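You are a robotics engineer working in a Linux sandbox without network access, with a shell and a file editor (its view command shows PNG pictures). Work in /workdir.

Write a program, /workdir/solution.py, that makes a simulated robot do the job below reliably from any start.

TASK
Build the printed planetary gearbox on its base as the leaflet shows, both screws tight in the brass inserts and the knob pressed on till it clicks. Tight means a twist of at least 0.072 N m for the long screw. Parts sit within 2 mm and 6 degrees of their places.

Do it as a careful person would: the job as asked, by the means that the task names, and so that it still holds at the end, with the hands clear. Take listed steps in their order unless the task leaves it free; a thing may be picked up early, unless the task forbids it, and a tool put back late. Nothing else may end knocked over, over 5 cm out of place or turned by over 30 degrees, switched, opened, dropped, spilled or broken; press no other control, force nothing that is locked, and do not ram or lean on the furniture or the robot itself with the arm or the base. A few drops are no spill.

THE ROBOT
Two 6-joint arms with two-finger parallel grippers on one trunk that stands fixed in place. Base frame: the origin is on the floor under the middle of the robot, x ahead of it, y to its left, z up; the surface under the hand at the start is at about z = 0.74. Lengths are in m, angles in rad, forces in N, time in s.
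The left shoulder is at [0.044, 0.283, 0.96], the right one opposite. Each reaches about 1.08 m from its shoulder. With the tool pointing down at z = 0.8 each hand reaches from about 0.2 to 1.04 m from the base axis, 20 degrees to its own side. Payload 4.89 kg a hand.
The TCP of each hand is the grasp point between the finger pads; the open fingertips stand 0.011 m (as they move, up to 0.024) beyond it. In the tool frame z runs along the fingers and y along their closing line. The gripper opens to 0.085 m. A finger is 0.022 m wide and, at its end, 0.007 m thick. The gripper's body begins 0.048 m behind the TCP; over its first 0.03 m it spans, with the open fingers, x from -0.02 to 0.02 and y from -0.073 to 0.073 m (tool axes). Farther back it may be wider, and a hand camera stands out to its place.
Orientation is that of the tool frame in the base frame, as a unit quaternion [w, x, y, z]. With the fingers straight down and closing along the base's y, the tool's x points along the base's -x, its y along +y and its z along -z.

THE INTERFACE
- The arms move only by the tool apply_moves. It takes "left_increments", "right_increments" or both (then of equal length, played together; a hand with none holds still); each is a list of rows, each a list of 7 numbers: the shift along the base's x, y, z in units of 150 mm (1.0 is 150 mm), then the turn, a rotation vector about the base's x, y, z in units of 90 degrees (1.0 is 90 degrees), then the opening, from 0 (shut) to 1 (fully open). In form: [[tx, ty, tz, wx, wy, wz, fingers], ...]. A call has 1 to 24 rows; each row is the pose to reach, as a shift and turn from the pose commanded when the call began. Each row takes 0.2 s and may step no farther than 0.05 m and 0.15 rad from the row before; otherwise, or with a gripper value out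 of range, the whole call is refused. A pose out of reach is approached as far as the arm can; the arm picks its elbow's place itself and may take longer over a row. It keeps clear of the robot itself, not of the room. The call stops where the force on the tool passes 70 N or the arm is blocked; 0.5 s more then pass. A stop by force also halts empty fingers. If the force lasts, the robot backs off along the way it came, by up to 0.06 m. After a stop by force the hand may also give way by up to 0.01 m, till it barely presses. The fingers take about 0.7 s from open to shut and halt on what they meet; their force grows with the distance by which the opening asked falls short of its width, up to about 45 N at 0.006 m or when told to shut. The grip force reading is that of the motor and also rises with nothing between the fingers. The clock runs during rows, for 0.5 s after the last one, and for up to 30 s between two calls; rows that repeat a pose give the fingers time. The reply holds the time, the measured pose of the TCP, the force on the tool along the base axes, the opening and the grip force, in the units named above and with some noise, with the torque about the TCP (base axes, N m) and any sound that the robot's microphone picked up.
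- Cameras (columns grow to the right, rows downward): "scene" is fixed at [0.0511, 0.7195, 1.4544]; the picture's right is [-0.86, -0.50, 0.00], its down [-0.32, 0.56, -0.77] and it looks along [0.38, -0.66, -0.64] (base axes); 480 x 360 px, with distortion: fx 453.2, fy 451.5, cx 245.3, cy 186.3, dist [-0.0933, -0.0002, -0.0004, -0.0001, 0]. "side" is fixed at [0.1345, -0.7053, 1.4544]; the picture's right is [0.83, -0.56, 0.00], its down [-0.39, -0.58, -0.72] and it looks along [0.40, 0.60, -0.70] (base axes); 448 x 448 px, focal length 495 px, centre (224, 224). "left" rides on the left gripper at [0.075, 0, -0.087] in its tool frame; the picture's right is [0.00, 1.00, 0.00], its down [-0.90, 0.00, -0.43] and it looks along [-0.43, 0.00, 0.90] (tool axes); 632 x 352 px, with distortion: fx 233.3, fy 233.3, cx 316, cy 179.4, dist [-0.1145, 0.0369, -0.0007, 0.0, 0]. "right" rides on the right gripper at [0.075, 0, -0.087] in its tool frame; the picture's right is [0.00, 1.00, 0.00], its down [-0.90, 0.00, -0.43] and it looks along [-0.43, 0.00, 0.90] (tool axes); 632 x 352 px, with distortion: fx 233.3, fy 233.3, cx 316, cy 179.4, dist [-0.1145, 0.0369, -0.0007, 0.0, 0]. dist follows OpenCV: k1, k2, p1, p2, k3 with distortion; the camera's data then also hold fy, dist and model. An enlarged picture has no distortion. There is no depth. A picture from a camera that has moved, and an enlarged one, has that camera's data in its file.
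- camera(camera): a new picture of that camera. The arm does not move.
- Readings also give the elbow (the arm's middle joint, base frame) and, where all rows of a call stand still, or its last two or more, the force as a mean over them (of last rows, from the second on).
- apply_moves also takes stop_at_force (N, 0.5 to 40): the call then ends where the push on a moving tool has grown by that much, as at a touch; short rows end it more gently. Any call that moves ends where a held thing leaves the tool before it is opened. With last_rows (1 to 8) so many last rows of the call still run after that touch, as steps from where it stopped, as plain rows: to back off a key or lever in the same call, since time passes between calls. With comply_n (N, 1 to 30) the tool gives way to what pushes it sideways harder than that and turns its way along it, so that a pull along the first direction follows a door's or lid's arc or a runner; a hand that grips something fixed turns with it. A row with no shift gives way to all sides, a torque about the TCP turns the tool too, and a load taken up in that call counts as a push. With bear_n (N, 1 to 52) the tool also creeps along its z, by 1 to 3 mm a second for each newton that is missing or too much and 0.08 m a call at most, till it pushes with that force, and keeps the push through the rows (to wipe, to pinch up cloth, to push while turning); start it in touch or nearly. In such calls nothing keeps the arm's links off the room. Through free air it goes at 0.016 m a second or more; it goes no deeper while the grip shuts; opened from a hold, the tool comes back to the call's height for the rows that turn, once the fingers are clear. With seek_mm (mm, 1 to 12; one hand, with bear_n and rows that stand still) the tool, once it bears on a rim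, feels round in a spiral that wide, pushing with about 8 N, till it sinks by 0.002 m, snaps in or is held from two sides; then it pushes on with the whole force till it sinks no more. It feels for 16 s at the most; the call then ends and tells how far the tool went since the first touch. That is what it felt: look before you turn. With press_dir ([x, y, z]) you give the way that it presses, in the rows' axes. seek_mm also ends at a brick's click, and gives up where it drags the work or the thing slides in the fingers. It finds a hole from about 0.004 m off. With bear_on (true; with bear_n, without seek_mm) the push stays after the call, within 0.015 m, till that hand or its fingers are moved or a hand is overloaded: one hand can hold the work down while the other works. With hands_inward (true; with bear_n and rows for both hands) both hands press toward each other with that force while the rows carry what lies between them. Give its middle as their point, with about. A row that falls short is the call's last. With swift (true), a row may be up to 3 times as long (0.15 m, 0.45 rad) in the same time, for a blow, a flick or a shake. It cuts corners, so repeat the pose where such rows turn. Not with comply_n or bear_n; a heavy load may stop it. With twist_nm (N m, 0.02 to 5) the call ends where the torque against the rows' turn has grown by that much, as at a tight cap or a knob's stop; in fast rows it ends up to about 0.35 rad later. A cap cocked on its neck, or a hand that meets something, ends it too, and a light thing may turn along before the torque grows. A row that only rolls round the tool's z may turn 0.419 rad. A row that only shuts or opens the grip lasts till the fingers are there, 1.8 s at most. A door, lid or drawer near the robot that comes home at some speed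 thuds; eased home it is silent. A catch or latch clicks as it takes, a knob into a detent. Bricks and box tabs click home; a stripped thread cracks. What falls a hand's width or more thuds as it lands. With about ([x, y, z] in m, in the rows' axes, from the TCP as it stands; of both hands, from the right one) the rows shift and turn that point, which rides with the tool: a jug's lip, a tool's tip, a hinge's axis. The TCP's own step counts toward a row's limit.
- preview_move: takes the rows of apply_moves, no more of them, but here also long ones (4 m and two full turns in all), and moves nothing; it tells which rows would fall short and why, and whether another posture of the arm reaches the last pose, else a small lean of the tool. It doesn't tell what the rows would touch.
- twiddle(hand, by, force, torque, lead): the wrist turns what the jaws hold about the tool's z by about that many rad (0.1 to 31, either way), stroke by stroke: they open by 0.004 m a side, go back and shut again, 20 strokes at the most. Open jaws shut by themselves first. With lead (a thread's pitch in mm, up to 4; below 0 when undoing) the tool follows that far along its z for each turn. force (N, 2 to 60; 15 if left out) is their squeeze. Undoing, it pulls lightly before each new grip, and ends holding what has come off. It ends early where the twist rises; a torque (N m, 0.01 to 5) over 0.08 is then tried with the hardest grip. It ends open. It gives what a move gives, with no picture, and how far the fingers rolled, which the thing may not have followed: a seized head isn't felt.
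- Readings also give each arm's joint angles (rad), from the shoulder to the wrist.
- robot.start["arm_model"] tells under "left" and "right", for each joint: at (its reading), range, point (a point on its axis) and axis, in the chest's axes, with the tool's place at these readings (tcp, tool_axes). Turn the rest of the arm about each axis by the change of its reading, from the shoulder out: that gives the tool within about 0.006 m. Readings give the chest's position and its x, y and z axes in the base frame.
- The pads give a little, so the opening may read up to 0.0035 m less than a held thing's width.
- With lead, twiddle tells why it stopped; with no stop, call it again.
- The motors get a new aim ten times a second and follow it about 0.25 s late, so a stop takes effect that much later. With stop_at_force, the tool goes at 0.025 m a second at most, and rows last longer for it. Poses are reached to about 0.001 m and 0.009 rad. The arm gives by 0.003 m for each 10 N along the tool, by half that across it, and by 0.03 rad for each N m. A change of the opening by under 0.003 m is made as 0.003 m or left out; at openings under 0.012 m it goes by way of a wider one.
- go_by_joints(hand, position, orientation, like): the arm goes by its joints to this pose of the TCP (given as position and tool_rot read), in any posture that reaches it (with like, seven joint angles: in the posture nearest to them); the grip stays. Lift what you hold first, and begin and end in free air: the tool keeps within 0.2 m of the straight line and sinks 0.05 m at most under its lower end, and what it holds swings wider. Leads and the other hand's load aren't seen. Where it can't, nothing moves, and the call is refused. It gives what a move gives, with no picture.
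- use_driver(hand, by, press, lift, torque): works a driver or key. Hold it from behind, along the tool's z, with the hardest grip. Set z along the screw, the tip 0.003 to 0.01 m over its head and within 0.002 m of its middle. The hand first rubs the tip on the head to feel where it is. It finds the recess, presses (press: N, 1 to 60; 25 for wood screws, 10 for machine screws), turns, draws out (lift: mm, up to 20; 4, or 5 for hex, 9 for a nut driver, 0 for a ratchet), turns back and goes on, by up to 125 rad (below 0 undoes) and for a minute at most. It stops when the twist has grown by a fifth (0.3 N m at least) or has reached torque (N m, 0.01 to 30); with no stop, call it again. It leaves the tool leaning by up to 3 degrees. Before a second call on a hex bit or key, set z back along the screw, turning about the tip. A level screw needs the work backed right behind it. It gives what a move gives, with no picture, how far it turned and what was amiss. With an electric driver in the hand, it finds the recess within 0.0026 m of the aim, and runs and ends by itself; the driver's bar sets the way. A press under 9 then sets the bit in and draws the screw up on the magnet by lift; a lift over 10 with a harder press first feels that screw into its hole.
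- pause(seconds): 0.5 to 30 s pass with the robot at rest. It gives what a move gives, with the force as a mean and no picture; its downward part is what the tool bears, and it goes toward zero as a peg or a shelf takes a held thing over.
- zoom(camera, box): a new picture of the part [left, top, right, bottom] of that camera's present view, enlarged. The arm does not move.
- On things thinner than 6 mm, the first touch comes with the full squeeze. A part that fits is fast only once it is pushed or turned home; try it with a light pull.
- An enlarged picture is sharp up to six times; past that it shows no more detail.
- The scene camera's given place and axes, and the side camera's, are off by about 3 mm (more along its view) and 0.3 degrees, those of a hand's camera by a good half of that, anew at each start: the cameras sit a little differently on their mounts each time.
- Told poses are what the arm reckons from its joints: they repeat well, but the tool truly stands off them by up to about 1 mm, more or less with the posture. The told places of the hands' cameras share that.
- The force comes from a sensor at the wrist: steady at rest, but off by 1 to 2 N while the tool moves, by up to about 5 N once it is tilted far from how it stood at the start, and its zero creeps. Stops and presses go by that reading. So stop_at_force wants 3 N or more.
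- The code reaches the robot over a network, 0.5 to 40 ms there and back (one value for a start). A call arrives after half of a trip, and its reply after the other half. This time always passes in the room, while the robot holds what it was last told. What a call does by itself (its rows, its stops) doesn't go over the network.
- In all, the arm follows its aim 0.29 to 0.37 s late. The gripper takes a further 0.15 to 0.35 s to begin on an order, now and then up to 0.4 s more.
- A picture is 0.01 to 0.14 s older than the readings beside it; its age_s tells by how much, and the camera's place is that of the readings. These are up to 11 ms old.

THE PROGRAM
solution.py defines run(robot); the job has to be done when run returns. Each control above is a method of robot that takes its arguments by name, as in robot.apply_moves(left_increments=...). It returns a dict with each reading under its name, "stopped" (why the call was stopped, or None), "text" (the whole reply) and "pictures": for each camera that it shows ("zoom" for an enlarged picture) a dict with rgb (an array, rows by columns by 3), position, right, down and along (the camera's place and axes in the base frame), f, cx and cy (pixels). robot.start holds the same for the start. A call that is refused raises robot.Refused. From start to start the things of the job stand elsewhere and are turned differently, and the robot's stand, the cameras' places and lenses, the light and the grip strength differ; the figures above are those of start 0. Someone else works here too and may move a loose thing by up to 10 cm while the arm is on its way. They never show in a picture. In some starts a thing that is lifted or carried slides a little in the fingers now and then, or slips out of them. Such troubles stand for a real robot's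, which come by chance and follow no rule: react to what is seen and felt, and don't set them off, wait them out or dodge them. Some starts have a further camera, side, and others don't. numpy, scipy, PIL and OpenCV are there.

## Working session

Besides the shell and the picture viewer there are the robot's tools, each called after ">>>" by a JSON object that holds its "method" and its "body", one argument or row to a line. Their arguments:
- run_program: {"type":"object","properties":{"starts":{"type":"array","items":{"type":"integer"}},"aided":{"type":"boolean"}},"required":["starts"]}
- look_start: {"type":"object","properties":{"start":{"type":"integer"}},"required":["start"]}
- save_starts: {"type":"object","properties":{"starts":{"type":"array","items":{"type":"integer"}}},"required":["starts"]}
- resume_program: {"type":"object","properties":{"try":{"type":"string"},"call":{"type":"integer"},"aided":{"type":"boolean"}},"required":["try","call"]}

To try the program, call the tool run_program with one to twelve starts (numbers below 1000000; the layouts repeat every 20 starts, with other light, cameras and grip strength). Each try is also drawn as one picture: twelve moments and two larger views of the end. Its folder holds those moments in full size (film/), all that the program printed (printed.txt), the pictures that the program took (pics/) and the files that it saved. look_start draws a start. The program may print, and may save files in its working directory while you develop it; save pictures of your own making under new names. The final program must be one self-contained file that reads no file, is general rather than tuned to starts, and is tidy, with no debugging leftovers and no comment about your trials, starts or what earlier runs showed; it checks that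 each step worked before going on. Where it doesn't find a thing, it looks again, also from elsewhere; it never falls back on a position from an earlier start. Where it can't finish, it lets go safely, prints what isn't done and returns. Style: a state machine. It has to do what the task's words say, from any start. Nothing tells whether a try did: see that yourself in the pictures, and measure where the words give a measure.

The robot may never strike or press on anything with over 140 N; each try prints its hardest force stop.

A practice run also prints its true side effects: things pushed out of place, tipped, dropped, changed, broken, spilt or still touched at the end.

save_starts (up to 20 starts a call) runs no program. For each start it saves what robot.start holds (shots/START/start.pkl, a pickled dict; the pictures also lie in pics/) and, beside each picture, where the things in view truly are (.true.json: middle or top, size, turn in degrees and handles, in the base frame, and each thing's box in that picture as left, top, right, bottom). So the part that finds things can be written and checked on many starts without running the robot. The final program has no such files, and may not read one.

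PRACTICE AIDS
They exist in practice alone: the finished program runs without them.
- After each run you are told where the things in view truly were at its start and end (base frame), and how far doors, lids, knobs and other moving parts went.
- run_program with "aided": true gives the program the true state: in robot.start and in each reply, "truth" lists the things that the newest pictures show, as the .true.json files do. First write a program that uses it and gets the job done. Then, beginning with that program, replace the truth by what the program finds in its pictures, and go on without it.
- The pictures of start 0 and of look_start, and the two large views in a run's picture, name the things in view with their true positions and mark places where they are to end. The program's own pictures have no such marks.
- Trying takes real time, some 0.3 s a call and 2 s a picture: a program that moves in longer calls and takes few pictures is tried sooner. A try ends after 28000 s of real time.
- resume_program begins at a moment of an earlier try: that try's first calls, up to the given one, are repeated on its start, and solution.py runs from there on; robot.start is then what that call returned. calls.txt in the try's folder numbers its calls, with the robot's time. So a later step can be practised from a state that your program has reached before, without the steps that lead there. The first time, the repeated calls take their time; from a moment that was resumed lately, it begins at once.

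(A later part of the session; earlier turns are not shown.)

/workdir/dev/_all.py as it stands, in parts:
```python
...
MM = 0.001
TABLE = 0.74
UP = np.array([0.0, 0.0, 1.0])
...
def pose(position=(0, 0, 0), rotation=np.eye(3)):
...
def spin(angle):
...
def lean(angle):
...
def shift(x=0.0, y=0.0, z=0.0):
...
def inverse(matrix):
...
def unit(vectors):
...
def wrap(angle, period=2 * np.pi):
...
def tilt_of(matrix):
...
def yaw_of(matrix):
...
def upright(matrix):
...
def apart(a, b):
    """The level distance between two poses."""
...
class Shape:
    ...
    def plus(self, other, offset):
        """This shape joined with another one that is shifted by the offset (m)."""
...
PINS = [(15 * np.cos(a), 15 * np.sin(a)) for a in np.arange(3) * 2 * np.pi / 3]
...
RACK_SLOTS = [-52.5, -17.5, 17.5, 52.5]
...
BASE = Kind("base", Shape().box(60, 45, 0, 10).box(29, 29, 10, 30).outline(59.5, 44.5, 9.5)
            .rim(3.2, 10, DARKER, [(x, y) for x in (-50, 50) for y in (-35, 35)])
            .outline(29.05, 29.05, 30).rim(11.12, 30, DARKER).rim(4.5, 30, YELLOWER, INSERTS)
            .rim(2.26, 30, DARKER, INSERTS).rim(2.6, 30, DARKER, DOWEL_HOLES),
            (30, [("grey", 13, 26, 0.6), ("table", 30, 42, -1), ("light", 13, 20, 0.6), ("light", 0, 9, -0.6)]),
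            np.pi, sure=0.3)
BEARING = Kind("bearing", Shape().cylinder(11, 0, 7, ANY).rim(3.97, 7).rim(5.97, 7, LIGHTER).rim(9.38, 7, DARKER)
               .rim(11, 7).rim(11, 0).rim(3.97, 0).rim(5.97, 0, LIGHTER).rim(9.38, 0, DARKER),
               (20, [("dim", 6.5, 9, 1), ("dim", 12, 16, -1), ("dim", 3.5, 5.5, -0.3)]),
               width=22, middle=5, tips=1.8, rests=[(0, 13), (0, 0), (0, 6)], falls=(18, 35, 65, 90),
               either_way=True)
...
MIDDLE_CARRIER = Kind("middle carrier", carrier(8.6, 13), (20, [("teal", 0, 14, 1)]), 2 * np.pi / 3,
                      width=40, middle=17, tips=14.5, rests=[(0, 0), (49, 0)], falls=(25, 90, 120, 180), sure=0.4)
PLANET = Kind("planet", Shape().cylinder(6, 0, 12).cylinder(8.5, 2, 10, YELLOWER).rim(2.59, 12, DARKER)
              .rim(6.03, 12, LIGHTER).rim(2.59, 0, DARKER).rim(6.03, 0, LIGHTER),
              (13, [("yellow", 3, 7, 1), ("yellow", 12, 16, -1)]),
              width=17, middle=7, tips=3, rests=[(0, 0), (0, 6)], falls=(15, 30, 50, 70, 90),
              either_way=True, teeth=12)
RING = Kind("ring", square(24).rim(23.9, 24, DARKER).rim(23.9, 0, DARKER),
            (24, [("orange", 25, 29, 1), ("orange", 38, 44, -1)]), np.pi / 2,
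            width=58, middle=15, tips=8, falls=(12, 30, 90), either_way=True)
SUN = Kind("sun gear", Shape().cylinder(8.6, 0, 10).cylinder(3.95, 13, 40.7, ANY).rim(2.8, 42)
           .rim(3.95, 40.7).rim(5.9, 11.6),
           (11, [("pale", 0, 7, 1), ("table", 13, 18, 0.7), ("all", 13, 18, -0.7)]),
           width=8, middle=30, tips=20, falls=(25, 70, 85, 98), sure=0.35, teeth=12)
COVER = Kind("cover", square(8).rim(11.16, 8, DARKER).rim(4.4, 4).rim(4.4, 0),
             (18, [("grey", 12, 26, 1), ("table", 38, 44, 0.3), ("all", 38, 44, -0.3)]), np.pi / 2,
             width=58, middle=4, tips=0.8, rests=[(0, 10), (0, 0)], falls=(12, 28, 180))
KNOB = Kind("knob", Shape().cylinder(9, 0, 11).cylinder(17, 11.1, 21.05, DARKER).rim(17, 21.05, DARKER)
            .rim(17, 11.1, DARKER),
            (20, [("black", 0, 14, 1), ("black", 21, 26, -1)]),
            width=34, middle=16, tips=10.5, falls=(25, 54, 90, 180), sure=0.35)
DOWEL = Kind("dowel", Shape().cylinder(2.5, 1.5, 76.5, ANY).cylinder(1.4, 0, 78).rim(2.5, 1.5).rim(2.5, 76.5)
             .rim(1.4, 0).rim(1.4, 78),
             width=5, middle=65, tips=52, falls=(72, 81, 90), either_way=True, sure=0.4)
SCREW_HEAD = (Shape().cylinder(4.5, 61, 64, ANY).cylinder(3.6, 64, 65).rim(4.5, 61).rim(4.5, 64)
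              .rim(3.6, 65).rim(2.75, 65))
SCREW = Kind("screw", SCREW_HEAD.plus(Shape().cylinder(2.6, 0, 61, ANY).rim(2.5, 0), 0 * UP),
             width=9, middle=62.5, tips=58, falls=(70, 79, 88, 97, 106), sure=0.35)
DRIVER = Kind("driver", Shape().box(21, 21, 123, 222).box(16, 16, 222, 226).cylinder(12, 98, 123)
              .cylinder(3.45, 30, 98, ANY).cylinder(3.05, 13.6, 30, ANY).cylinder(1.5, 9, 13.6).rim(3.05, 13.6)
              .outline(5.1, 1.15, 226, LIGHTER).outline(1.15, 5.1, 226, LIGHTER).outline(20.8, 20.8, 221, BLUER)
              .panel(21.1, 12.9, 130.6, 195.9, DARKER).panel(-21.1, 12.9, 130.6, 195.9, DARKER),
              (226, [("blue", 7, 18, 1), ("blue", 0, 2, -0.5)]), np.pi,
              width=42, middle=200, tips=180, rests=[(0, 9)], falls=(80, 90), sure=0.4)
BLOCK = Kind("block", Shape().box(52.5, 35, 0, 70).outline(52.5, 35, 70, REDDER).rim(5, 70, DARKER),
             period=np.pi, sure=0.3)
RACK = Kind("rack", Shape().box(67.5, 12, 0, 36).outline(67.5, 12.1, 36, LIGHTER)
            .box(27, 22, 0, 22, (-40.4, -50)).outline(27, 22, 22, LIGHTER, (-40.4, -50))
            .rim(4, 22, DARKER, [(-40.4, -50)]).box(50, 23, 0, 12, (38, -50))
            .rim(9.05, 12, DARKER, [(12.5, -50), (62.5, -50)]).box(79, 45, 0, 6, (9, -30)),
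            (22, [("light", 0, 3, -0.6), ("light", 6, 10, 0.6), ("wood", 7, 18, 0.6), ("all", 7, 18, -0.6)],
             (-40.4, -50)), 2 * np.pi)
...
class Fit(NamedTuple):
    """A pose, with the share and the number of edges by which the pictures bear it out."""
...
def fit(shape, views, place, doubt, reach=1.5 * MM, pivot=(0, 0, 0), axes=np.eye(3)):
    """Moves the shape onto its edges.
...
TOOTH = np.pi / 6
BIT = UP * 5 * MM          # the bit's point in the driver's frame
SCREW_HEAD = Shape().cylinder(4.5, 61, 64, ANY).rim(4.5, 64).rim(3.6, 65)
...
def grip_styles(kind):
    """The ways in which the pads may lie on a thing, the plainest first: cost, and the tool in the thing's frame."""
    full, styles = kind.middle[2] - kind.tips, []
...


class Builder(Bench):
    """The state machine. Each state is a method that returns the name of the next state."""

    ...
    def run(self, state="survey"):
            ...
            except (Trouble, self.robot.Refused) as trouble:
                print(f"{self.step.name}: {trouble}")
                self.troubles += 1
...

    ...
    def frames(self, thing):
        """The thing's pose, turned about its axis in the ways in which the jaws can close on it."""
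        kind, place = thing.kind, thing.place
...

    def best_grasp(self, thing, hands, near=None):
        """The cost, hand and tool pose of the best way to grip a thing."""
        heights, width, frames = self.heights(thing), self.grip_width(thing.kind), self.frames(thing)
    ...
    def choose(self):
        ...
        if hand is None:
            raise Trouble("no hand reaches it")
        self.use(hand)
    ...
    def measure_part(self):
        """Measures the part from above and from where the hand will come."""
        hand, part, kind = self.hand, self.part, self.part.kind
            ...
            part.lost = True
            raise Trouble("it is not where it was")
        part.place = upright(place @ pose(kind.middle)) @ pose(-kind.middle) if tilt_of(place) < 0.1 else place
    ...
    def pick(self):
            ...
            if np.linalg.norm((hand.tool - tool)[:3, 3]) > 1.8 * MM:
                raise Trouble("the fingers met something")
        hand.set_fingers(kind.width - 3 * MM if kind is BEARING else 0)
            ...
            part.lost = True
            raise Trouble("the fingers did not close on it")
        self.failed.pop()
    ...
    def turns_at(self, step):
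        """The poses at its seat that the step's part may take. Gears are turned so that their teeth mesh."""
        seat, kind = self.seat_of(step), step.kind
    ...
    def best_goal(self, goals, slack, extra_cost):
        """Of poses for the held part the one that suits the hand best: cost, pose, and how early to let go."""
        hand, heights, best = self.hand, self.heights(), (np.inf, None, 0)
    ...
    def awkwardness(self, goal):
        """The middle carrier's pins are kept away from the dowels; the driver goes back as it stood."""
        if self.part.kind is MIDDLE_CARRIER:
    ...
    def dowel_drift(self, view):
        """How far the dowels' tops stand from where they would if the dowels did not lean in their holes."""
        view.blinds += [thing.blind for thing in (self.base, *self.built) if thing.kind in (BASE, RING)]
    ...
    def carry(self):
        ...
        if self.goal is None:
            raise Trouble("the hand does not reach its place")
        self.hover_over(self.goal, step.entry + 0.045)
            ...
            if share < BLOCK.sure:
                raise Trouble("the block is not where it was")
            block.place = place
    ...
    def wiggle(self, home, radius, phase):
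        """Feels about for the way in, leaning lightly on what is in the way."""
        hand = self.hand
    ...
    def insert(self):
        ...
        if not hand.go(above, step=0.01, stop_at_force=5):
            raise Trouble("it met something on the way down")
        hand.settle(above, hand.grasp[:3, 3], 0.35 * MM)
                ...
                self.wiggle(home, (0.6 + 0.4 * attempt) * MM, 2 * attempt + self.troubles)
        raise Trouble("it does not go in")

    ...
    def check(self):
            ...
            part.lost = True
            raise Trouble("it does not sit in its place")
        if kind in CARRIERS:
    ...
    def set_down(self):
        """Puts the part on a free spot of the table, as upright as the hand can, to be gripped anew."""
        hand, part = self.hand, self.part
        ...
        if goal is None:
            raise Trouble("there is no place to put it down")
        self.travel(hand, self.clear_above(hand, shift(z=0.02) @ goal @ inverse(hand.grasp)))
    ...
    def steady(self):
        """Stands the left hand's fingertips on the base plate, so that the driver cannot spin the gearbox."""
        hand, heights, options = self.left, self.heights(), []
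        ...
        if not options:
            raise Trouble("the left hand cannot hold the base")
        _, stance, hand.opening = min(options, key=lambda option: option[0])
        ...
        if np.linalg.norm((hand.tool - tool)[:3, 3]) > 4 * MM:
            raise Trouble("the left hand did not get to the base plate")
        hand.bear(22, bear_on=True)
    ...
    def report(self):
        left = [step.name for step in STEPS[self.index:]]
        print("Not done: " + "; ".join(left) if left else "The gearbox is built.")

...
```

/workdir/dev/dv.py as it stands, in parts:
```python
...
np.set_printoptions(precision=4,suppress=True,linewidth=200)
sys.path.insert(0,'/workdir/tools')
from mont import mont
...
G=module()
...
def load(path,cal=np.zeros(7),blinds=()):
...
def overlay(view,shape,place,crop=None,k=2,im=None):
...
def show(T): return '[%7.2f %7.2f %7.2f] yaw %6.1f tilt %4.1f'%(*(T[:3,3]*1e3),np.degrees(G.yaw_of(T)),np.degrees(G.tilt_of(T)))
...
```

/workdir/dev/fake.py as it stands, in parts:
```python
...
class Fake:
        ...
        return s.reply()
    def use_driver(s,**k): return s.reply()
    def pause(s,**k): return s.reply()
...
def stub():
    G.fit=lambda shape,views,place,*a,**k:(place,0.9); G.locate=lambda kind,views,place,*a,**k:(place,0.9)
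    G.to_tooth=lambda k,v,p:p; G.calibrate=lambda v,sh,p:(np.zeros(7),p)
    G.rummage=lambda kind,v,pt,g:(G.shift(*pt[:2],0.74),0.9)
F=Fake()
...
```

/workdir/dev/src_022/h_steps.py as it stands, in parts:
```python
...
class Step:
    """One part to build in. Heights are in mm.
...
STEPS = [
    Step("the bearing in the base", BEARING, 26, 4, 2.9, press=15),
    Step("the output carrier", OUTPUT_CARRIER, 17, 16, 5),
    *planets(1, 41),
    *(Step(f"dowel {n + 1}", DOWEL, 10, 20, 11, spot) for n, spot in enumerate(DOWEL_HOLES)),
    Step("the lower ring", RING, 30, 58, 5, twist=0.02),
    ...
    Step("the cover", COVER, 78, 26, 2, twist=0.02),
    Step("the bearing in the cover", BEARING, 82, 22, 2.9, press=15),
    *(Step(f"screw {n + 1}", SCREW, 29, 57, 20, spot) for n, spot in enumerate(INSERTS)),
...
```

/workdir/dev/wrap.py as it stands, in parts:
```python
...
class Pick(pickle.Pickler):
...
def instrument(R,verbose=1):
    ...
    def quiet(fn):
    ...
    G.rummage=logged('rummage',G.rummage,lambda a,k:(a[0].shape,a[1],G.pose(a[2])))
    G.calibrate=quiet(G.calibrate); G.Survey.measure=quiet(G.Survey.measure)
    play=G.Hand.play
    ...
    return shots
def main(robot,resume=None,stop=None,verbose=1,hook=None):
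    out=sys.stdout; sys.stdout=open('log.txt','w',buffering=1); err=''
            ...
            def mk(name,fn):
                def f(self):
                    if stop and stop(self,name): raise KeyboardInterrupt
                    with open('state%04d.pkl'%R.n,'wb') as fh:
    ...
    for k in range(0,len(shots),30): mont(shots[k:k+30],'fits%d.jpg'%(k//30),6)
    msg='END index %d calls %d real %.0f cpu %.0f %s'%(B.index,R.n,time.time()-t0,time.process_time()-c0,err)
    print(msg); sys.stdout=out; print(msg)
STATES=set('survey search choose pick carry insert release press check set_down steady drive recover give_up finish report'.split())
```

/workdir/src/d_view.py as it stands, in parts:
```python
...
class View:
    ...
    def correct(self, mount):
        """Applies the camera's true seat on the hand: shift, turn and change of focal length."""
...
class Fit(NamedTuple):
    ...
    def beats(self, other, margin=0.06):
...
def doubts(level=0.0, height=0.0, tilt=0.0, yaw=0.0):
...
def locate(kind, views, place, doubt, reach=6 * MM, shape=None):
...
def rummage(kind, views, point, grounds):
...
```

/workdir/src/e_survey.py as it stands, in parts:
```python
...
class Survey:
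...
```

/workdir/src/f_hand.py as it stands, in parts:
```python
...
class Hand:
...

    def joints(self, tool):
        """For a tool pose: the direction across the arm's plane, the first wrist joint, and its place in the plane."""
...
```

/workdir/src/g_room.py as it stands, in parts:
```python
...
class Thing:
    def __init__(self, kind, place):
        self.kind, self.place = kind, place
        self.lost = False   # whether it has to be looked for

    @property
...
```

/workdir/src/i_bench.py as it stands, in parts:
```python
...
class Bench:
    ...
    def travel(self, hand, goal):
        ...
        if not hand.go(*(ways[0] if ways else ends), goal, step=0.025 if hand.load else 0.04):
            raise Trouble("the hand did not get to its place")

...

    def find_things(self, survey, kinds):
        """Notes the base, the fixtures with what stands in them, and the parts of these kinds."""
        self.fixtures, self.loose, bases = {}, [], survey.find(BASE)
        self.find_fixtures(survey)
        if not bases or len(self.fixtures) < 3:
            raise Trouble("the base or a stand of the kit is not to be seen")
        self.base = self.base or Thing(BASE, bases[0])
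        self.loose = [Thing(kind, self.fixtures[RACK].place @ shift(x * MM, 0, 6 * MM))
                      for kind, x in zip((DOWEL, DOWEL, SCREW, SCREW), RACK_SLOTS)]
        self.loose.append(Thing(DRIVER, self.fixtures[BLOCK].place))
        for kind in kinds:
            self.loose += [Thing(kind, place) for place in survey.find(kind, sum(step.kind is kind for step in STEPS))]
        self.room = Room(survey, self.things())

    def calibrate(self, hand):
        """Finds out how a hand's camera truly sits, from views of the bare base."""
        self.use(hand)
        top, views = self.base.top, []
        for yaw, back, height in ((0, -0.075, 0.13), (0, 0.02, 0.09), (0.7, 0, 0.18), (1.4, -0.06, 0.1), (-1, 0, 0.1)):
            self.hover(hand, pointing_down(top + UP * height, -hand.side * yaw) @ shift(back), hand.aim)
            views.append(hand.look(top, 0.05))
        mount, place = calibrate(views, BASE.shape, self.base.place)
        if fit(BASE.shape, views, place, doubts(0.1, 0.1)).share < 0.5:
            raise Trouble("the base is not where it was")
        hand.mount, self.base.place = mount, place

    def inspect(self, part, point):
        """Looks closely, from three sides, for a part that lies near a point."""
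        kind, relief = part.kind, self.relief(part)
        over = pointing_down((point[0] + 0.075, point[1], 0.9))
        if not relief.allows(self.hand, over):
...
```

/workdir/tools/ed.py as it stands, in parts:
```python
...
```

```bash
cd /workdir && python3 - <<'EOF'
import sys; sys.path.insert(0,'/workdir/tools')
from ed import *
between('i_bench.py','    def find_things(self, survey, kinds):','    def inspect(self','''    def find_things(self, survey, kinds):
        """Notes the fixtures with what stands in them, the parts of these kinds, and whatever else is there."""
        self.fixtures = {}
        self.find_fixtures(survey)
        if len(self.fixtures) < 3:
            raise Trouble("a stand of the kit is not to be seen")
        self.loose = [Thing(kind, self.fixtures[RACK].place @ shift(x * MM, 0, 6 * MM))
                      for kind, x in zip((DOWEL, DOWEL, SCREW, SCREW), RACK_SLOTS)]
        self.loose.append(Thing(DRIVER, self.fixtures[BLOCK].place))
        for kind in kinds:
            self.loose += [Thing(kind, place) for place in survey.find(kind, sum(step.kind is kind for step in STEPS))]
        self.room = Room(survey, self.things())

    def calibrate(self, hand):
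        """Finds out how a hand's camera truly sits, from views of the bare base."""
        self.use(hand)
        top, relief, views = self.base.top, self.relief(), []
        for yaw, back, height in ((0, -0.075, 0.13), (0, 0.02, 0.09), (0.7, 0, 0.18), (1.4, -0.06, 0.1), (-1, 0, 0.1)):
            tool = relief.clear_above(hand, pointing_down(top + UP * height, -hand.side * yaw) @ shift(back))
            if hand.reaches(tool):
                self.travel(hand, tool)
                views.append(hand.look(top, 0.05))
        if len(views) < 3:
            raise Trouble("the base is out of the hand's reach")
        mount, place = calibrate(views, BASE.shape, self.base.place)
        if fit(BASE.shape, views, place, doubts(0.1, 0.1)).share < 0.5:
            raise Trouble("the base is not where it was")
        hand.mount, self.base.place = mount, place

''')
sub('h_steps.py','''    Step("the bearing in the base", BEARING, 26, 4, 2.9, press=15),''','''    Step("the bearing in the base", BEARING, 26, 4, 2.3, press=15),''')
sub('h_steps.py','''BEARING, 82, 22, 2.9, press=15),''','''BEARING, 82, 22, 2.3, press=15),''')
EOF
cat > src/j_build.py <<'EOF'
# ---------------------------------------------------------------- the job

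HOVER = 0.075
TOOTH = np.pi / 6
BIT = UP * 5 * MM      # the bit's point in the driver's frame
THREAD = 4 * MM        # how far a screw sinks until it is tight
PATIENCE = 9           # troubles in one step before the job is given up


def grip_styles(kind):
    """The ways in which the pads may lie on a thing, the plainest first: cost, and the tool in the thing's frame."""
    full, tip, styles = kind.middle[2] - kind.tips, tip_length(kind.width), []
    for angle in np.arange(-24, 25) * 0.125:
        margins = [0.011] + [margin for margin in (0.007, 0.0045, 0.003, 0.0016) if angle]
        for margin, side in sorted({(margin, side * (margin < 0.011)) for margin in margins for side in (-1, 1)}):
            depth = full if margin == 0.011 else min(full, margin)
            tool = pose(kind.middle) @ lean(angle) @ DOWN @ shift(side * (0.011 - margin), 0, depth - tip)
            beyond = max(kind.tips - carry(tool, [(-0.011, 0, tip), (0.011, 0, tip)])[:, 2].min(), 0)
            styles.append((10 * abs(angle) + 0.6 * beyond / MM + 0.5 * (0.011 / margin - 1), tool))
    return sorted(styles, key=lambda style: style[0])


def grip_frames(thing):
    """The thing's pose, turned about its axis in the ways in which the jaws can close on it."""
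    kind, place = thing.kind, thing.place
    if kind in (RING, COVER, DRIVER):
        angles = np.arange(0, 2 * np.pi, kind.period if tilt_of(place) < 0.5 else np.pi / 2)
    else:
        angles = np.arange(24) * np.pi / 12 + np.arctan2(place[2, 1], place[2, 0]) * (tilt_of(place) > 0.01)
    return [frame for frame in (place @ spin(angle) for angle in angles) if abs(frame[2, 1]) < 0.4]


def grip_width(kind):
    return max(kind.width + (12 if kind.period else 8) * MM, 14 * MM)


def free_width(kind):
    return max(kind.width + 5 * MM, 12.5 * MM)


class Builder(Bench):
    """The state machine. Each state is a method that returns the name of the next state."""

    def __init__(self, robot):
        super().__init__(robot)
        self.index = 0
        self.troubles = 0
        self.part = None       # the thing being worked with
        self.approach = None   # the tool pose that grips it
        self.goal = None       # its pose when it is home
        self.early = 0.0       # how far above that the hand has to let it go
        self.entrance = None   # its pose just before it goes in
        self.failed = []       # hands and tool poses that did not work in this step
        self.slack_screws = []
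        self.steadying = False

    @property
    def step(self):
        return STEPS[min(self.index, len(STEPS) - 1)]

    def run(self, state="survey"):
        while state:
            try:
                state = getattr(self, state)()
            except (Trouble, self.robot.Refused) as trouble:
                print(f"{self.step.name}: {trouble}")
                self.troubles += 1
                state = "recover" if self.troubles < PATIENCE else "give_up"

    # ------------------------------------------------------------ learning the table

    def survey(self):
        self.right.rise(max(1.12 - self.right.aim[2, 3], 0), 0.04)
        survey = self.take_survey(0.03 * (self.troubles % 3))
        bases = survey.find(BASE)
        if not bases:
            raise Trouble("the base is not to be seen")
        self.base = Thing(BASE, bases[0])
        self.find_things(survey, [])
        self.calibrate(self.right)
        for view in survey.views:
            view.correct(self.right.mount)
        self.find_things(survey, [BEARING, *CARRIERS, PLANET, RING, SUN, COVER, KNOB])
        self.calibrate(self.left)
        self.first_survey, self.first_room, self.troubles = survey, self.room, 0
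        return "choose"

    def search(self):
        self.hunt(self.part, 0.04 * (self.troubles % 3 == 2))
        return "choose"

    # ------------------------------------------------------------ taking a part

    def distrust(self, hand, tool):
        """The cost of trying again what has failed."""
        return sum(2 + 5 * (np.linalg.norm(tool - other) < 0.5) for failer, other in self.failed
                   if failer is hand and apart(tool, other) < 0.05)

    def best_grasp(self, thing, hands, near=None):
        """The cost, hand and tool pose of the best way to grip a thing."""
        relief, width, frames = self.relief(thing), grip_width(thing.kind), grip_frames(thing)
        seat = pointing_down(self.seat_of(self.step)[:3, 3] + UP * (thing.kind.tips + 0.024))
        handicaps = {hand: 2 * (hand is not self.hand) + (hand is self.left) + 20 * (not relief.allows(hand, seat))
                     for hand in hands}
        best = np.inf, None, None
        for style_cost, style in grip_styles(thing.kind):
            if style_cost > best[0]:
                break
            for frame, hand in itertools.product(frames, hands):
                tool = frame @ style
                cost = style_cost + 10 * abs(frame[2, 1]) + handicaps[hand]
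                if tool[2, 2] > -0.45 or cost > best[0]:
                    continue
                cost += hand.strain(tool) + self.distrust(hand, tool)
                cost += 0 if near is None else 8 * np.linalg.norm(tool - near)
                if cost < best[0] and hand.reaches(tool @ shift(z=-HOVER)) and relief.allows(hand, tool):
                    cost += max(relief.cramp(hand, tool @ shift(z=-back), width) for back in (0, 0.015, 0.04))
                    best = min(best, (cost, hand, tool), key=lambda option: option[0])
        return best

    def choose(self):
        """Picks the part for the step, and the hand and the grip that suit it best."""
        if self.index == len(STEPS):
            return "finish"
        kind = self.step.kind
        if not any(thing.kind is kind for thing in self.loose):
            self.loose.append(Thing(kind, shift(*self.base.top[:2], TABLE), lost=True))
        parts = [thing for thing in self.loose if thing.kind is kind]
        self.part = next((thing for thing in parts if thing.lost), None)
        if self.part:
            return "search"
        plans, hands = [], [self.right] if kind is DRIVER else [self.left, self.right]
        for thing in parts:
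            flips = int(kind.either_way and tilt_of(thing.place) > 1.2)
            for thing.place in [thing.place] + [thing.place @ shift(z=kind.height) @ lean(np.pi)] * flips:
                plans.append((*self.best_grasp(thing, hands), thing, thing.place))
        _, hand, self.approach, self.part, self.part.place = min(plans, key=lambda plan: plan[0])
        if hand is None:
            self.part.lost = True
            raise Trouble("no hand reaches it")
        self.use(hand)
        return "pick"

    def measure_part(self):
        """Measures the part from above and from where the hand will come."""
        hand, part, kind = self.hand, self.part, self.part.kind
        is_tilted = tilt_of(part.place) > 0.2
        in_hole = not (kind.stands or is_tilted)
        blinds = [thing.blind for thing in (self.base, *self.built, self.fixtures[RACK], self.fixtures[BLOCK])] * in_hole
        margin = 0.7 * (kind.size if is_tilted else kind.width) + 0.015
        views = [self.look_at(part.top if in_hole else part.centre, hand.heading(self.approach), margin, blinds=blinds)]
        self.travel(hand, self.approach @ shift(z=-HOVER))
        views.append(hand.look(part.middle, margin + min(kind.height, 0.08) / 6, blinds))
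        doubt = doubts(5, 2 if is_tilted else 0.7, 0.01 if in_hole else 0.3, 0.1 if kind.period or is_tilted else 0)
        found = locate(kind, views, part.place, doubt)
        if kind.stands and found.share < min(kind.sure + 0.15, PLAIN):
            other = rummage(kind, views, part.centre, self.relief(part).grounds(part.centre, kind.size / 2))
            found = other if other.beats(found) else found
        if found.share < kind.sure or not self.is_unclaimed(part, carry(found.place, UP * kind.height / 2)):
            part.lost = True
            raise Trouble("it is not where it was")
        place = found.place
        part.place = upright(place @ pose(kind.middle)) @ pose(-kind.middle) if tilt_of(place) < 0.1 else place
        if kind.teeth:
            part.place = to_tooth(kind, views, part.place)

    def pick(self):
        hand, part, kind = self.hand, self.part, self.part.kind
        hand.opening = grip_width(kind)
        self.failed.append((hand, self.approach))
        self.measure_part()
        self.failed.pop()
        tool = self.best_grasp(part, [hand], self.approach)[2]
        if tool is None or np.linalg.norm(tool - self.approach) > 0.5:
            raise Trouble("it does not lie as it seemed to")
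        self.failed.append((hand, tool))
        hull = carry(inverse(tool) @ part.place, kind.hull)
        near = tool @ shift(z=-min(tip_length(kind.width) - hull[:, 2].min() + 4 * MM, HOVER))
        if not hand.go(near):
            raise Trouble("the hand did not get to it")
        hand.settle(near, UP * tip_length(kind.width), 0.5 * MM)
        if not hand.go(shift(*(hand.aim - near)[:2, 3]) @ tool, step=3 * MM, stop_at_force=5):
            if np.linalg.norm((hand.tool - tool)[:3, 3]) > 1.8 * MM:
                raise Trouble("the fingers met something")
        hand.set_fingers(kind.width - 3 * MM if kind is BEARING else 0)
        if not max(kind.width - 4 * MM, hand.opening + 1.5 * MM) < hand.width < kind.width + 2 * MM:
            part.lost = True
            raise Trouble("the fingers did not close on it")
        self.failed.pop()
        hand.take(part)
        hand.rise(0.04 if kind.stands else 0.075, 8 * MM)
        hand.measure_grasp()
        return "carry"

    # ------------------------------------------------------------ building it in

    def seat_of(self, step):
        if step.kind is DRIVER:
            return self.fixtures[BLOCK].place
        x, y = np.multiply(PINS[step.spot] if step.kind is PLANET else step.spot, MM)
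        if step.kind is PLANET:
            x, y, _ = carry(inverse(self.base.place) @ self.last(*CARRIERS).place, (x, y, 0))
        return self.base.place @ shift(x, y, step.seat)

    def turns_at(self, step):
        """The poses at its seat that the step's part may take. Gears are turned so that their teeth mesh."""
        seat, kind = self.seat_of(step), step.kind
        first, pitch = 0, kind.period if kind in (RING, COVER, DRIVER) else np.pi / 24
        if kind in (PLANET, MIDDLE_CARRIER, SUN):
            driven = yaw_of(inverse(self.base.place) @ self.last(*CARRIERS).place)
            first, pitch = (TOOTH / 2 - 2 * driven if kind is PLANET else 4 * driven), TOOTH
        return [seat @ spin(first + angle) for angle in np.arange(0, 2 * np.pi - 1e-6, pitch)]

    def best_goal(self, goals, slack, extra_cost):
        """Of poses for the held part the one that suits the hand best: cost, pose, and how early to let go."""
        hand, relief, best = self.hand, self.relief(), (np.inf, None, 0)
        for goal, early in itertools.product(goals, np.linspace(0, slack, 6)):
            tool = shift(z=early) @ goal @ inverse(hand.grasp)
            cost = hand.strain(tool) + 6 * early / slack + extra_cost(goal)
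            if cost < best[0] and hand.reaches(shift(z=0.1) @ tool) and relief.allows(hand, tool):
                cost += relief.cramp(hand, shift(z=0.5 * MM) @ tool, free_width(self.part.kind))
                best = min(best, (cost, goal, early), key=lambda option: option[0])
        return best

    def awkwardness(self, goal):
        """The middle carrier's pins are kept away from the dowels; the driver goes back as it stood."""
        if self.part.kind is MIDDLE_CARRIER:
            return 8 * abs(wrap(yaw_of(inverse(self.base.place) @ goal) - np.pi / 4 - np.pi / 6, np.pi / 3))
        if self.part.kind is DRIVER:
            return 10 * abs(yaw_of(inverse(self.part.place) @ goal))
        return 0

    def measure_carrier(self, view):
        top, count = self.last(*CARRIERS), self.step.spot
        shape = top.kind.shape
        for pin in range(count):
            shape = shape.plus(PLANET.shape, np.r_[PINS[pin], 0] * MM + UP * (top.kind.height - 11 * MM))
        top.place = locate(top.kind, [view], top.place, doubts(2, 0.1, 0.002, 0.5), 2 * MM, shape).place
        for pin in range(count):
            self.built[pin - count].place = self.seat_of(STEPS[self.index - count + pin])

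    def dowel_drift(self, view):
        """How far the dowels' tops stand from where they would if the dowels did not lean in their holes."""
        view.blinds += [thing.blind for thing in (self.base, *self.built) if thing.kind in (BASE, RING)]
        drifts = []
        for dowel in (thing for thing in self.built if thing.kind is DOWEL):
            found = fit(DOWEL.shape, [view], dowel.place, doubts(0.1, 0.3, 0.02), pivot=UP * 0.01)
            drifts.append((carry(found.place, UP * DOWEL.height) - dowel.top)[:2] * (found.share > DOWEL.sure))
        return np.mean(drifts, axis=0)

    def measure_block(self):
        block = self.fixtures[BLOCK]
        found = locate(BLOCK, [self.hand.look_past(block.top, 0.05)], block.place, doubts(3, 0, 0, 0.03), 8 * MM)
        if found.share < BLOCK.sure:
            raise Trouble("the block is not where it was")
        block.place = found.place

    def carry(self):
        """Holds the part over its place, so far back that the camera sees both, and measures both."""
        hand, step, kind = self.hand, self.step, self.part.kind
        leaning = np.arccos(np.clip(-hand.grasp[2, 2], -1, 1))
        if kind is DRIVER and self.slack_screws and leaning < 0.12:
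            return "drive" if self.steadying else "steady"
        cost, self.goal, self.early = self.best_goal(self.turns_at(step), 0.85 * step.slack, self.awkwardness)
        if kind.stands and leaning > 0.1 and (cost > 25 or (kind.teeth and leaning > 0.6)):
            return "set_down"
        if self.goal is None:
            raise Trouble("the hand does not reach its place")
        over = shift(z=step.entry + 0.045) @ self.goal @ inverse(hand.grasp)
        self.hover(hand, over @ shift(-min(kind.width / 2 + 11 * MM, 0.04)), shift(z=0.03) @ over)
        hand.measure_grasp()
        drift = 0, 0
        if kind is DRIVER:
            self.measure_block()
        else:
            view = self.measure_stack(hand)
            if kind is PLANET:
                self.measure_carrier(view)
            elif kind in (RING, COVER):
                drift = self.dowel_drift(view)
        self.goal = min(self.turns_at(step), key=lambda goal: np.linalg.norm(goal - self.goal))
        self.entrance = shift(*drift, step.entry + 3 * MM) @ self.goal
        return "insert"

    def wiggle(self, home, radius, phase):
        """Feels about for the way in, leaning lightly on what is in the way."""
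        hand = self.hand
        press = shift(z=hand.tool[2, 3] - 1.0 * MM - home[2, 3]) @ home
        pivot = pose((press @ hand.grasp)[:3, 3])
        hand.play([shift(*(radius * np.sin(t / 2) * np.array([np.cos(2 * t + phase), np.sin(2 * t + phase)])))
                   @ pivot @ spin(self.step.twist * np.sin(t)) @ inverse(pivot) @ press
                   for t in np.linspace(0, 2 * np.pi, 24)])

    def insert(self):
        hand, step = self.hand, self.step
        above = self.entrance @ inverse(hand.grasp)
        hand.go(shift(z=max((hand.aim - above)[2, 3], 0)) @ above, step=0.02)
        if not hand.go(above, step=5 * MM, stop_at_force=5):
            raise Trouble("it met something on the way down")
        hand.settle(above, hand.grasp[:3, 3], 0.35 * MM)
        depth = self.early - (5 * MM if self.early == 0 or step.press else 2 * MM)
        home = shift(*(hand.aim - above)[:2, 3], depth) @ self.goal @ inverse(hand.grasp)
        for attempt in range(5):
            hand.go(home, step=1.5 * MM, stop_at_force=5)
            enough = step.slack + 0.25 * MM * attempt if step.press else min(step.slack, self.early + 1.3 * MM)
            if (hand.held - self.goal)[2, 3] < enough:
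                return "release"
            if step.press and attempt % 2 == 0:
                hand.bear(10, 4)
                hand.go(hand.tool)
            elif attempt < 4:
                self.wiggle(home, (0.6 + 0.4 * attempt) * MM, 2 * attempt + self.troubles)
        raise Trouble("it does not go in")

    def let_go(self, place):
        hand = self.hand
        hand.load.place, hand.load = place, None
        hand.set_fingers(free_width(self.part.kind))
        hand.rise(0.03, 8 * MM)

    def release(self):
        self.let_go(self.goal)
        return "press" if self.step.press else "check"

    def press(self):
        """Pushes the part home with the fingertips."""
        hand, part = self.hand, self.part
        hand.opening = 12.5 * MM
        down = pointing_down(part.top + UP * tip_length(hand.opening), hand.heading(hand.aim))
        hand.go(shift(z=0.03) @ down, shift(z=9 * MM) @ down, step=8 * MM)
        hand.go(shift(z=-5 * MM) @ down, step=1.5 * MM, stop_at_force=5)
        hand.bear(self.step.press)
        if part.kind is KNOB and "click" not in hand.heard:
            hand.bear(50)
        hand.go(shift(z=0.03) @ down, step=0.01)
        return "check"

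    def check(self):
        """Makes sure that the part is home, from other sides too if the first look leaves a doubt."""
        hand, part, kind = self.hand, self.part, self.part.kind
        blinds = [thing.blind for thing in (self.base, *self.built, self.fixtures[BLOCK])]
        margin, doubt = 0.65 * kind.width + 0.015, doubts(0.3, 3, 0.02, 0.3 if kind.period else 0)
        hand.rise(0.03)
        views = [hand.look(part.top, margin, blinds)]
        for yaw in (0.8, -0.8, None):
            place, share, _ = locate(kind, views, part.place, doubt, 2 * MM)
            if share > 0.6 * kind.sure and abs((place - part.place)[2, 3]) < 1.6 * MM and tilt_of(place) < 0.07:
                break
            if yaw is None:
                part.lost = True
                raise Trouble("it does not sit in its place")
            views.append(self.look_at(part.top, yaw, margin, 0.0, blinds))
            doubt[:2] = 1 * MM
        if kind is DRIVER:
            return "check_screws"
        if kind in CARRIERS:
            part.place = upright(place)
        if kind is SCREW:
            self.slack_screws.append(part)
        self.loose.remove(part)
        self.built.append(part)
        return "advance"

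    def advance(self):
        self.index, self.troubles, self.failed = self.index + 1, 0, []
        self.left.heard = self.right.heard = ""
        return "choose"

    def lower_to(self, place, early=0.0):
        """Stands the held part at a pose and lets it go, unless something is in the way."""
        hand = self.hand
        tool = shift(z=early) @ place @ inverse(hand.grasp)
        self.hover(hand, shift(z=0.02) @ tool)
        hand.go(shift(z=-2 * MM) @ tool, step=3 * MM, stop_at_force=4)
        if (hand.tool - tool)[2, 3] > 0.015:
            raise Trouble("there is something in the way")
        self.let_go(place)

    def set_down(self):
        """Puts the part on a free spot of the table, as upright as the hand can, to be gripped anew."""
        hand, part = self.hand, self.part
        frame = hand.grasp @ spin(np.arctan2(-hand.grasp[1, 0], hand.grasp[1, 1]))
        leaning = np.arctan2(-frame[2, 0], -frame[2, 2])
        goals = [spin(yaw) @ lean(tilt * np.sign(leaning)) @ inverse(frame) @ hand.grasp
                 for tilt in np.arange(0, abs(leaning) + 0.01, 0.15) for yaw in np.arange(12) * np.pi / 6]
        goals = [shift(z=TABLE - carry(goal, part.kind.hull)[:, 2].min()) @ goal for goal in goals]
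        options = [self.best_goal([shift(*spot[:2]) @ goal for goal in goals], 5 * MM, lambda goal: 9 * tilt_of(goal))
                   for spot in self.relief().free_spots((0.42, 0.05 * hand.side), 4)]
        _, goal, early = min(enumerate(options), key=lambda option: option[0] + option[1][0])[1]
        if goal is None:
            raise Trouble("there is no place to put it down")
        self.lower_to(goal, early)
        part.lost, self.troubles = tilt_of(goal) > 0.2, self.troubles + 1
        return "choose" if self.troubles < PATIENCE else "give_up"

    # ------------------------------------------------------------ tightening

    def withdraw_driver(self):
        hand = self.right
        self.hover(hand, shift(z=0.1) @ self.part.place @ inverse(hand.grasp))

    def steady(self):
        """Stands the left hand's fingertips on the base plate, so that the driver cannot spin the gearbox."""
        hand, relief, options = self.left, self.relief(), []
        toward = unit((hand.shoulder - self.base.top) * (1, 1, 0) + (0, 0.3, 0))
        for quarter, angle in itertools.product(range(4), (0.6, 0.75, 0.5)):
            out, width = ((0.055, 0.044), (0.039, 0.074))[quarter % 2]
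            side = self.base.place @ spin(quarter * np.pi / 2)
            tool = side @ shift(-out, 0, 0.01) @ lean(-angle) @ DOWN @ shift(-0.011, 0, -tip_length(width))
            if hand.reaches(shift(z=0.1) @ tool) and relief.allows(hand, tool) and side[:3, 0] @ toward < 0:
                cost = relief.cramp(hand, shift(z=2 * MM) @ tool, width) + self.distrust(hand, tool)
                options.append((cost + 4 * side[:3, 0] @ toward + 3 * abs(angle - 0.6), tool, width))
        if not options:
            raise Trouble("the left hand cannot hold the base")
        _, tool, hand.opening = min(options, key=lambda option: option[0])
        stance = inverse(self.base.place) @ tool
        self.withdraw_driver()
        self.steadying = True
        self.failed.append((hand, tool))
        self.hover(hand, shift(z=0.06) @ tool @ shift(z=-0.05))
        self.measure_stack(hand)
        tool = self.base.place @ stance
        if hand.go(shift(z=0.01) @ tool @ shift(z=-0.05), shift(z=0.01) @ tool, step=0.01, stop_at_force=6):
            hand.go(shift(z=-5 * MM) @ tool, step=2 * MM, stop_at_force=5)
        if np.linalg.norm((hand.tool - tool)[:3, 3]) > 4 * MM:
            raise Trouble("the left hand did not get to the base plate")
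        self.failed.pop()
        hand.bear(22, bear_on=True)
        return "drive"

    def stop_steadying(self):
        if self.steadying:
            hand = self.left
            if self.right.load:
                self.withdraw_driver()
            hand.go(shift(z=0.01) @ hand.tool, shift(z=0.05) @ hand.tool @ shift(z=-0.06), step=0.01)
            self.park(hand)
            self.steadying = False

    def drive(self):
        """Tightens a screw. The driver's camera side is turned away from the hand that steadies."""
        hand, screw = self.right, self.slack_screws[0]
        bearing = spin(yaw_of(pointing_down((0, 0, 0), np.pi / 2) @ hand.grasp)) @ pose(-BIT)
        self.hover(hand, pose(screw.top + UP * 0.03) @ bearing @ inverse(hand.grasp))
        hand.measure_grasp()
        self.measure_stack(hand)
        found = locate(SCREW, [hand.look_past(screw.top, 0.025)], screw.place, doubts(1, 0.3), 2 * MM, SCREW_HEAD)
        head = carry(found.place, UP * SCREW.height) if found.share > SCREW.sure else screw.top
        above = pose(head + UP * 5 * MM) @ bearing @ inverse(hand.grasp)
        if not hand.go(shift(z=0.02) @ above, above, step=5 * MM, stop_at_force=6):
            raise Trouble("the bit met something")
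        hand.settle(above, carry(hand.grasp, BIT), 0.4 * MM)
        reply = self.robot.use_driver(hand=hand.name, by=60, press=14, lift=4, torque=0.3)
        hand.read(reply)
        hand.aim = hand.tool
        hand.rise(0.03, 0.01)
        if "twist has grown" not in str(reply["stopped"]):
            raise Trouble("the driver did not run the screw tight")
        self.slack_screws.remove(screw)
        if not self.slack_screws:
            self.stop_steadying()
        return "carry"

    def check_screws(self):
        """Makes sure, in slanting views from two sides, that both heads have come down on the cover."""
        screws, blinds = [thing for thing in self.built if thing.kind is SCREW], [self.last(COVER).blind]
        self.hand.opening, views = FULL_WIDTH, []
        for yaw in (0.8, -0.8):
            self.look_at(self.last(SUN).top, yaw, 0.04, -0.01)
            self.measure_stack(self.hand)
            views.append([self.hand.look(screw.top, 0.02, blinds) for screw in screws])
        for screw, sights in zip(screws, zip(*views)):
            raised, sunk = (fit(SCREW_HEAD, sights, shift(z=-depth) @ screw.place, doubts(0.5, 0.7))
                            for depth in (0, THREAD))
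            if raised.beats(sunk) and screw not in self.slack_screws:
                self.slack_screws.append(screw)
        if self.slack_screws:
            raise Trouble("a screw is not down")
        return "advance"

    # ------------------------------------------------------------ when things go wrong, and the end

    def back_off(self):
        """Gets the hands out of touch with the work."""
        hand, step = self.hand, self.step
        if hand.load:
            hand.rise(max(TABLE + step.seat + step.entry + 5 * MM - hand.held[2, 3], 0), 4 * MM)
        else:
            hand.set_fingers(max(hand.opening, grip_width(step.kind)))
            hand.go(hand.aim @ shift(z=-0.04), step=0.01)
        self.stop_steadying()

    def recover(self):
        if self.first_survey is None:
            return "survey"
        self.back_off()
        if self.base.lost:
            self.find_stack()
        if self.hand.load:
            return "set_down" if self.troubles % 3 == 0 and self.part.kind.stands else "carry"
        return "choose"

    def give_up(self):
        """Puts what is held back where it came from, or else on a free spot."""
        if self.troubles > PATIENCE + 3:
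            return "report"
        if self.first_survey is not None:
            self.back_off()
        if self.hand.load and self.troubles > PATIENCE:
            return "set_down"
        if self.hand.load:
            self.lower_to(self.part.place)
        return "finish"

    def finish(self):
        self.park(self.hand)
        return "report"

    def report(self):
        left = [step.name for step in STEPS[self.index:]]
        print("Not done: " + "; ".join(left) if left else "The gearbox is built.")


def run(robot):
    Builder(robot).run()
EOF
python3 - <<'EOF'
import sys; sys.path.insert(0,'/workdir/tools')
from ed import *
sub('g_room.py','''    def __init__(self, kind, place):
        self.kind, self.place = kind, place
        self.lost = False   # whether it has to be looked for
''','''    def __init__(self, kind, place, lost=False):
        self.kind, self.place = kind, place
        self.lost = lost   # whether it has to be looked for
''')
sub('f_hand.py','''    def joints(self, tool):''','''    def strain(self, tool):
        """The cost of rolling the wrist away from its easiest heading."""
        return 0.5 * abs(self.heading(tool) + 0.3 * self.side)

    def joints(self, tool):''')
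# dev wrapper
sub('/workdir/dev/wrap.py','''STATES=set('survey search choose pick carry insert release press check set_down steady drive recover give_up finish report'.split())''','''STATES=set('survey search choose pick carry insert release press check set_down steady drive check_screws recover give_up finish report'.split())''')
sub('/workdir/dev/wrap.py','''    G.calibrate=quiet(G.calibrate)''','''    fh=G.fit_held
    def held(kind,views,tool,grasp):
        depth[0]+=1
        try: out=fh(kind,views,tool,grasp)
        finally: depth[0]-=1
        d=(G.carry(G.inverse(tool)@out[0].place,kind.middle)-G.carry(grasp,kind.middle))*1e3
        print('    %-14s #%d %s share %.2f  in tool %5.2f %5.2f %5.2f %s'%('grasp',R.n,show(out[0].place),out[0].share,*d,'MOVED' if out[1] else ''))
        for v in views:
            im=overlay(v,kind.shape,out[0].place,crop=250); cv2.putText(im,'%d grasp %.2f'%(R.n,out[0].share),(2,12),0,0.42,(0,255,255),1,cv2.LINE_AA); shots.append(im)
        return out
    G.fit_held=held
    G.calibrate=quiet(G.calibrate)''')
sub('/workdir/dev/wrap.py','''def main(robot,resume=None,stop=None,verbose=1,hook=None):''','''def main(robot,resume=None,stop=None,verbose=1,hook=None,limit=5400):''')
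sub('/workdir/dev/wrap.py','''                    if stop and stop(self,name): raise KeyboardInterrupt''','''                    if (stop and stop(self,name)) or time.time()-t0>limit or os.path.exists('/workdir/STOP') or os.path.exists('STOP'): raise KeyboardInterrupt''')
sub('/workdir/dev/wrap.py','''    msg='END index %d calls %d real %.0f cpu %.0f %s'%(B.index,R.n,time.time()-t0,time.process_time()-c0,err)''','''    import resource
    msg='END index %d calls %d real %.0f cpu %.0f mem %d %s'%(B.index,R.n,time.time()-t0,time.process_time()-c0,resource.getrusage(resource.RUSAGE_SELF).ru_maxrss//1024,err)''')
sub('/workdir/dev/fake.py','''    G.fit=lambda shape,views,place,*a,**k:(place,0.9); G.locate=lambda kind,views,place,*a,**k:(place,0.9)
    G.to_tooth=lambda k,v,p:p; G.calibrate=lambda v,sh,p:(np.zeros(7),p)
    G.rummage=lambda kind,v,pt,g:(G.shift(*pt[:2],0.74),0.9)''','''    real=G.fit
    G.fit=lambda shape,views,place,*a,**k:real(shape,views,place,*a,**k) if views[0].rgb.any() else G.Fit(place,0.9,100); G.locate=lambda kind,views,place,*a,**k:G.Fit(place,0.9,100)
    G.fit_held=lambda kind,views,tool,grasp:(G.Fit(tool@grasp,0.9,100),False)
    G.to_tooth=lambda k,v,p:p; G.calibrate=lambda v,sh,p:(np.zeros(7),p)
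    G.rummage=lambda kind,v,pt,g:G.Fit(G.shift(*pt[:2],0.74),0.9,100)''')
sub('/workdir/dev/fake.py','''    def use_driver(s,**k): return s.reply()''','''    def use_driver(s,**k): return dict(s.reply(),stopped='the twist has grown')''')
EOF
(time python3 dev/fake.py 022_start45 fresh) 2>&1 | tail -5; grep -v "^      " /tmp/fake/022_start45/log.txt | cut -c1-170 | head -60
```

```text
END index 20 calls 485 real 107 cpu 108 mem 281 

real	1m48.506s
user	1m47.548s
sys	0m1.603s
/tmp/fake/022_start45
== survey [the bearing in the base] call 0 t=0 real 0 cpu 0
    base [ 456.29    1.93  740.00] yaw   91.1 tilt  0.0
    rack [ 432.50 -166.81  740.00] yaw  -91.4 tilt  0.0
    block [ 502.92 -352.63  740.00] yaw   65.9 tilt  0.0
    board [ 383.57  200.83  740.00] yaw  105.9 tilt  0.0
    dowel [ 433.80 -114.32  746.00] yaw  -91.4 tilt  0.0
    dowel [ 432.93 -149.31  746.00] yaw  -91.4 tilt  0.0
    screw [ 432.07 -184.30  746.00] yaw  -91.4 tilt  0.0
    screw [ 431.20 -219.29  746.00] yaw  -91.4 tilt  0.0
    driver [ 502.92 -352.63  740.00] yaw   65.9 tilt  0.0
    bearing [ 426.29  147.92  753.00] yaw    0.0 tilt  0.0
    bearing [ 372.09  133.04  753.00] yaw   -0.0 tilt  0.0
    output carrier [ 367.18 -339.85  740.00] yaw   34.5 tilt  0.0
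    middle carrier [ 285.36  -98.84  740.00] yaw   53.2 tilt  0.0
    planet [ 506.46  218.15  740.00] yaw   -0.0 tilt  0.0
    planet [ 482.86  280.59  740.00] yaw    0.0 tilt  0.0
    planet [ 496.98   93.50  740.00] yaw    0.0 tilt  0.0
    planet [ 358.96  -41.97  740.00] yaw    0.0 tilt  0.0
    planet [ 332.75  161.47  740.00] yaw    0.0 tilt  0.0
    planet [ 519.00  131.85  740.00] yaw    0.0 tilt  0.0
    ring [ 607.81  286.24  740.00] yaw   70.0 tilt  0.0
    ring [ 556.28  -25.64  740.00] yaw   17.0 tilt  0.0
    sun gear [ 283.93   23.63  740.00] yaw   -0.0 tilt  0.0
    cover [ 550.28 -109.06  750.00] yaw    6.2 tilt  0.0
    knob [ 548.87 -200.07  740.00] yaw    0.0 tilt  0.0
    mount right [0. 0. 0. 0. 0. 0. 0.]
    mount left [0. 0. 0. 0. 0. 0. 0.]
== choose [the bearing in the base] call 42 t=67 real 75 cpu 75
    plan left [ 426.29  147.92  779.74] yaw  -15.0 tilt  0.0 part [ 426.29  147.92  753.00] yaw    0.0 tilt  0.0
== pick [the bearing in the base] call 42 t=67 real 75 cpu 76
== carry [the bearing in the base] call 51 t=78 real 75 cpu 76
== insert [the bearing in the base] call 54 t=80 real 76 cpu 76
== release [the bearing in the base] call 57 t=87 real 76 cpu 76
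== press [the bearing in the base] call 59 t=90 real 76 cpu 76
== check [the bearing in the base] call 63 t=98 real 76 cpu 76
== choose [the output carrier] call 65 t=100 real 76 cpu 76
    plan right [ 367.18 -339.85  778.14] yaw   19.5 tilt  0.0 part [ 367.18 -339.85  740.00] yaw   34.5 tilt  0.0
== pick [the output carrier] call 67 t=106 real 76 cpu 77
== carry [the output carrier] call 76 t=120 real 76 cpu 77
== insert [the output carrier] call 79 t=124 real 76 cpu 77
== release [the output carrier] call 82 t=132 real 76 cpu 77
== check [the output carrier] call 84 t=135 real 76 cpu 77
== choose [planet 1 of stage 1] call 86 t=137 real 76 cpu 77
    plan right [ 506.46  218.15  767.42] yaw   15.0 tilt  0.0 part [ 506.46  218.15  740.00] yaw   -0.0 tilt  0.0
== pick [planet 1 of stage 1] call 86 t=137 real 80 cpu 81
== carry [planet 1 of stage 1] call 95 t=147 real 80 cpu 81
== insert [planet 1 of stage 1] call 98 t=151 real 80 cpu 81
== release [planet 1 of stage 1] call 101 t=158 real 80 cpu 81
== check [planet 1 of stage 1] call 103 t=161 real 80 cpu 81
== choose [planet 2 of stage 1] call 105 t=162 real 80 cpu 81
    plan right [ 358.96  -41.97  767.42] yaw   15.0 tilt  0.0 part [ 358.96  -41.97  740.00] yaw    0.0 tilt  0.0
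== pick [planet 2 of stage 1] call 105 t=162 real 84 cpu 85
== carry [planet 2 of stage 1] call 114 t=172 real 84 cpu 85
== insert [planet 2 of stage 1] call 117 t=175 real 84 cpu 85
== release [planet 2 of stage 1] call 120 t=182 real 84 cpu 85
== check [planet 2 of stage 1] call 122 t=185 real 84 cpu 85
== choose [planet 3 of stage 1] call 124 t=186 real 84 cpu 85
    plan right [ 519.00  131.85  767.42] yaw   15.0 tilt  0.0 part [ 519.00  131.85  740.00] yaw    0.0 tilt  0.0
== pick [planet 3 of stage 1] call 124 t=186 real 88 cpu 88
```

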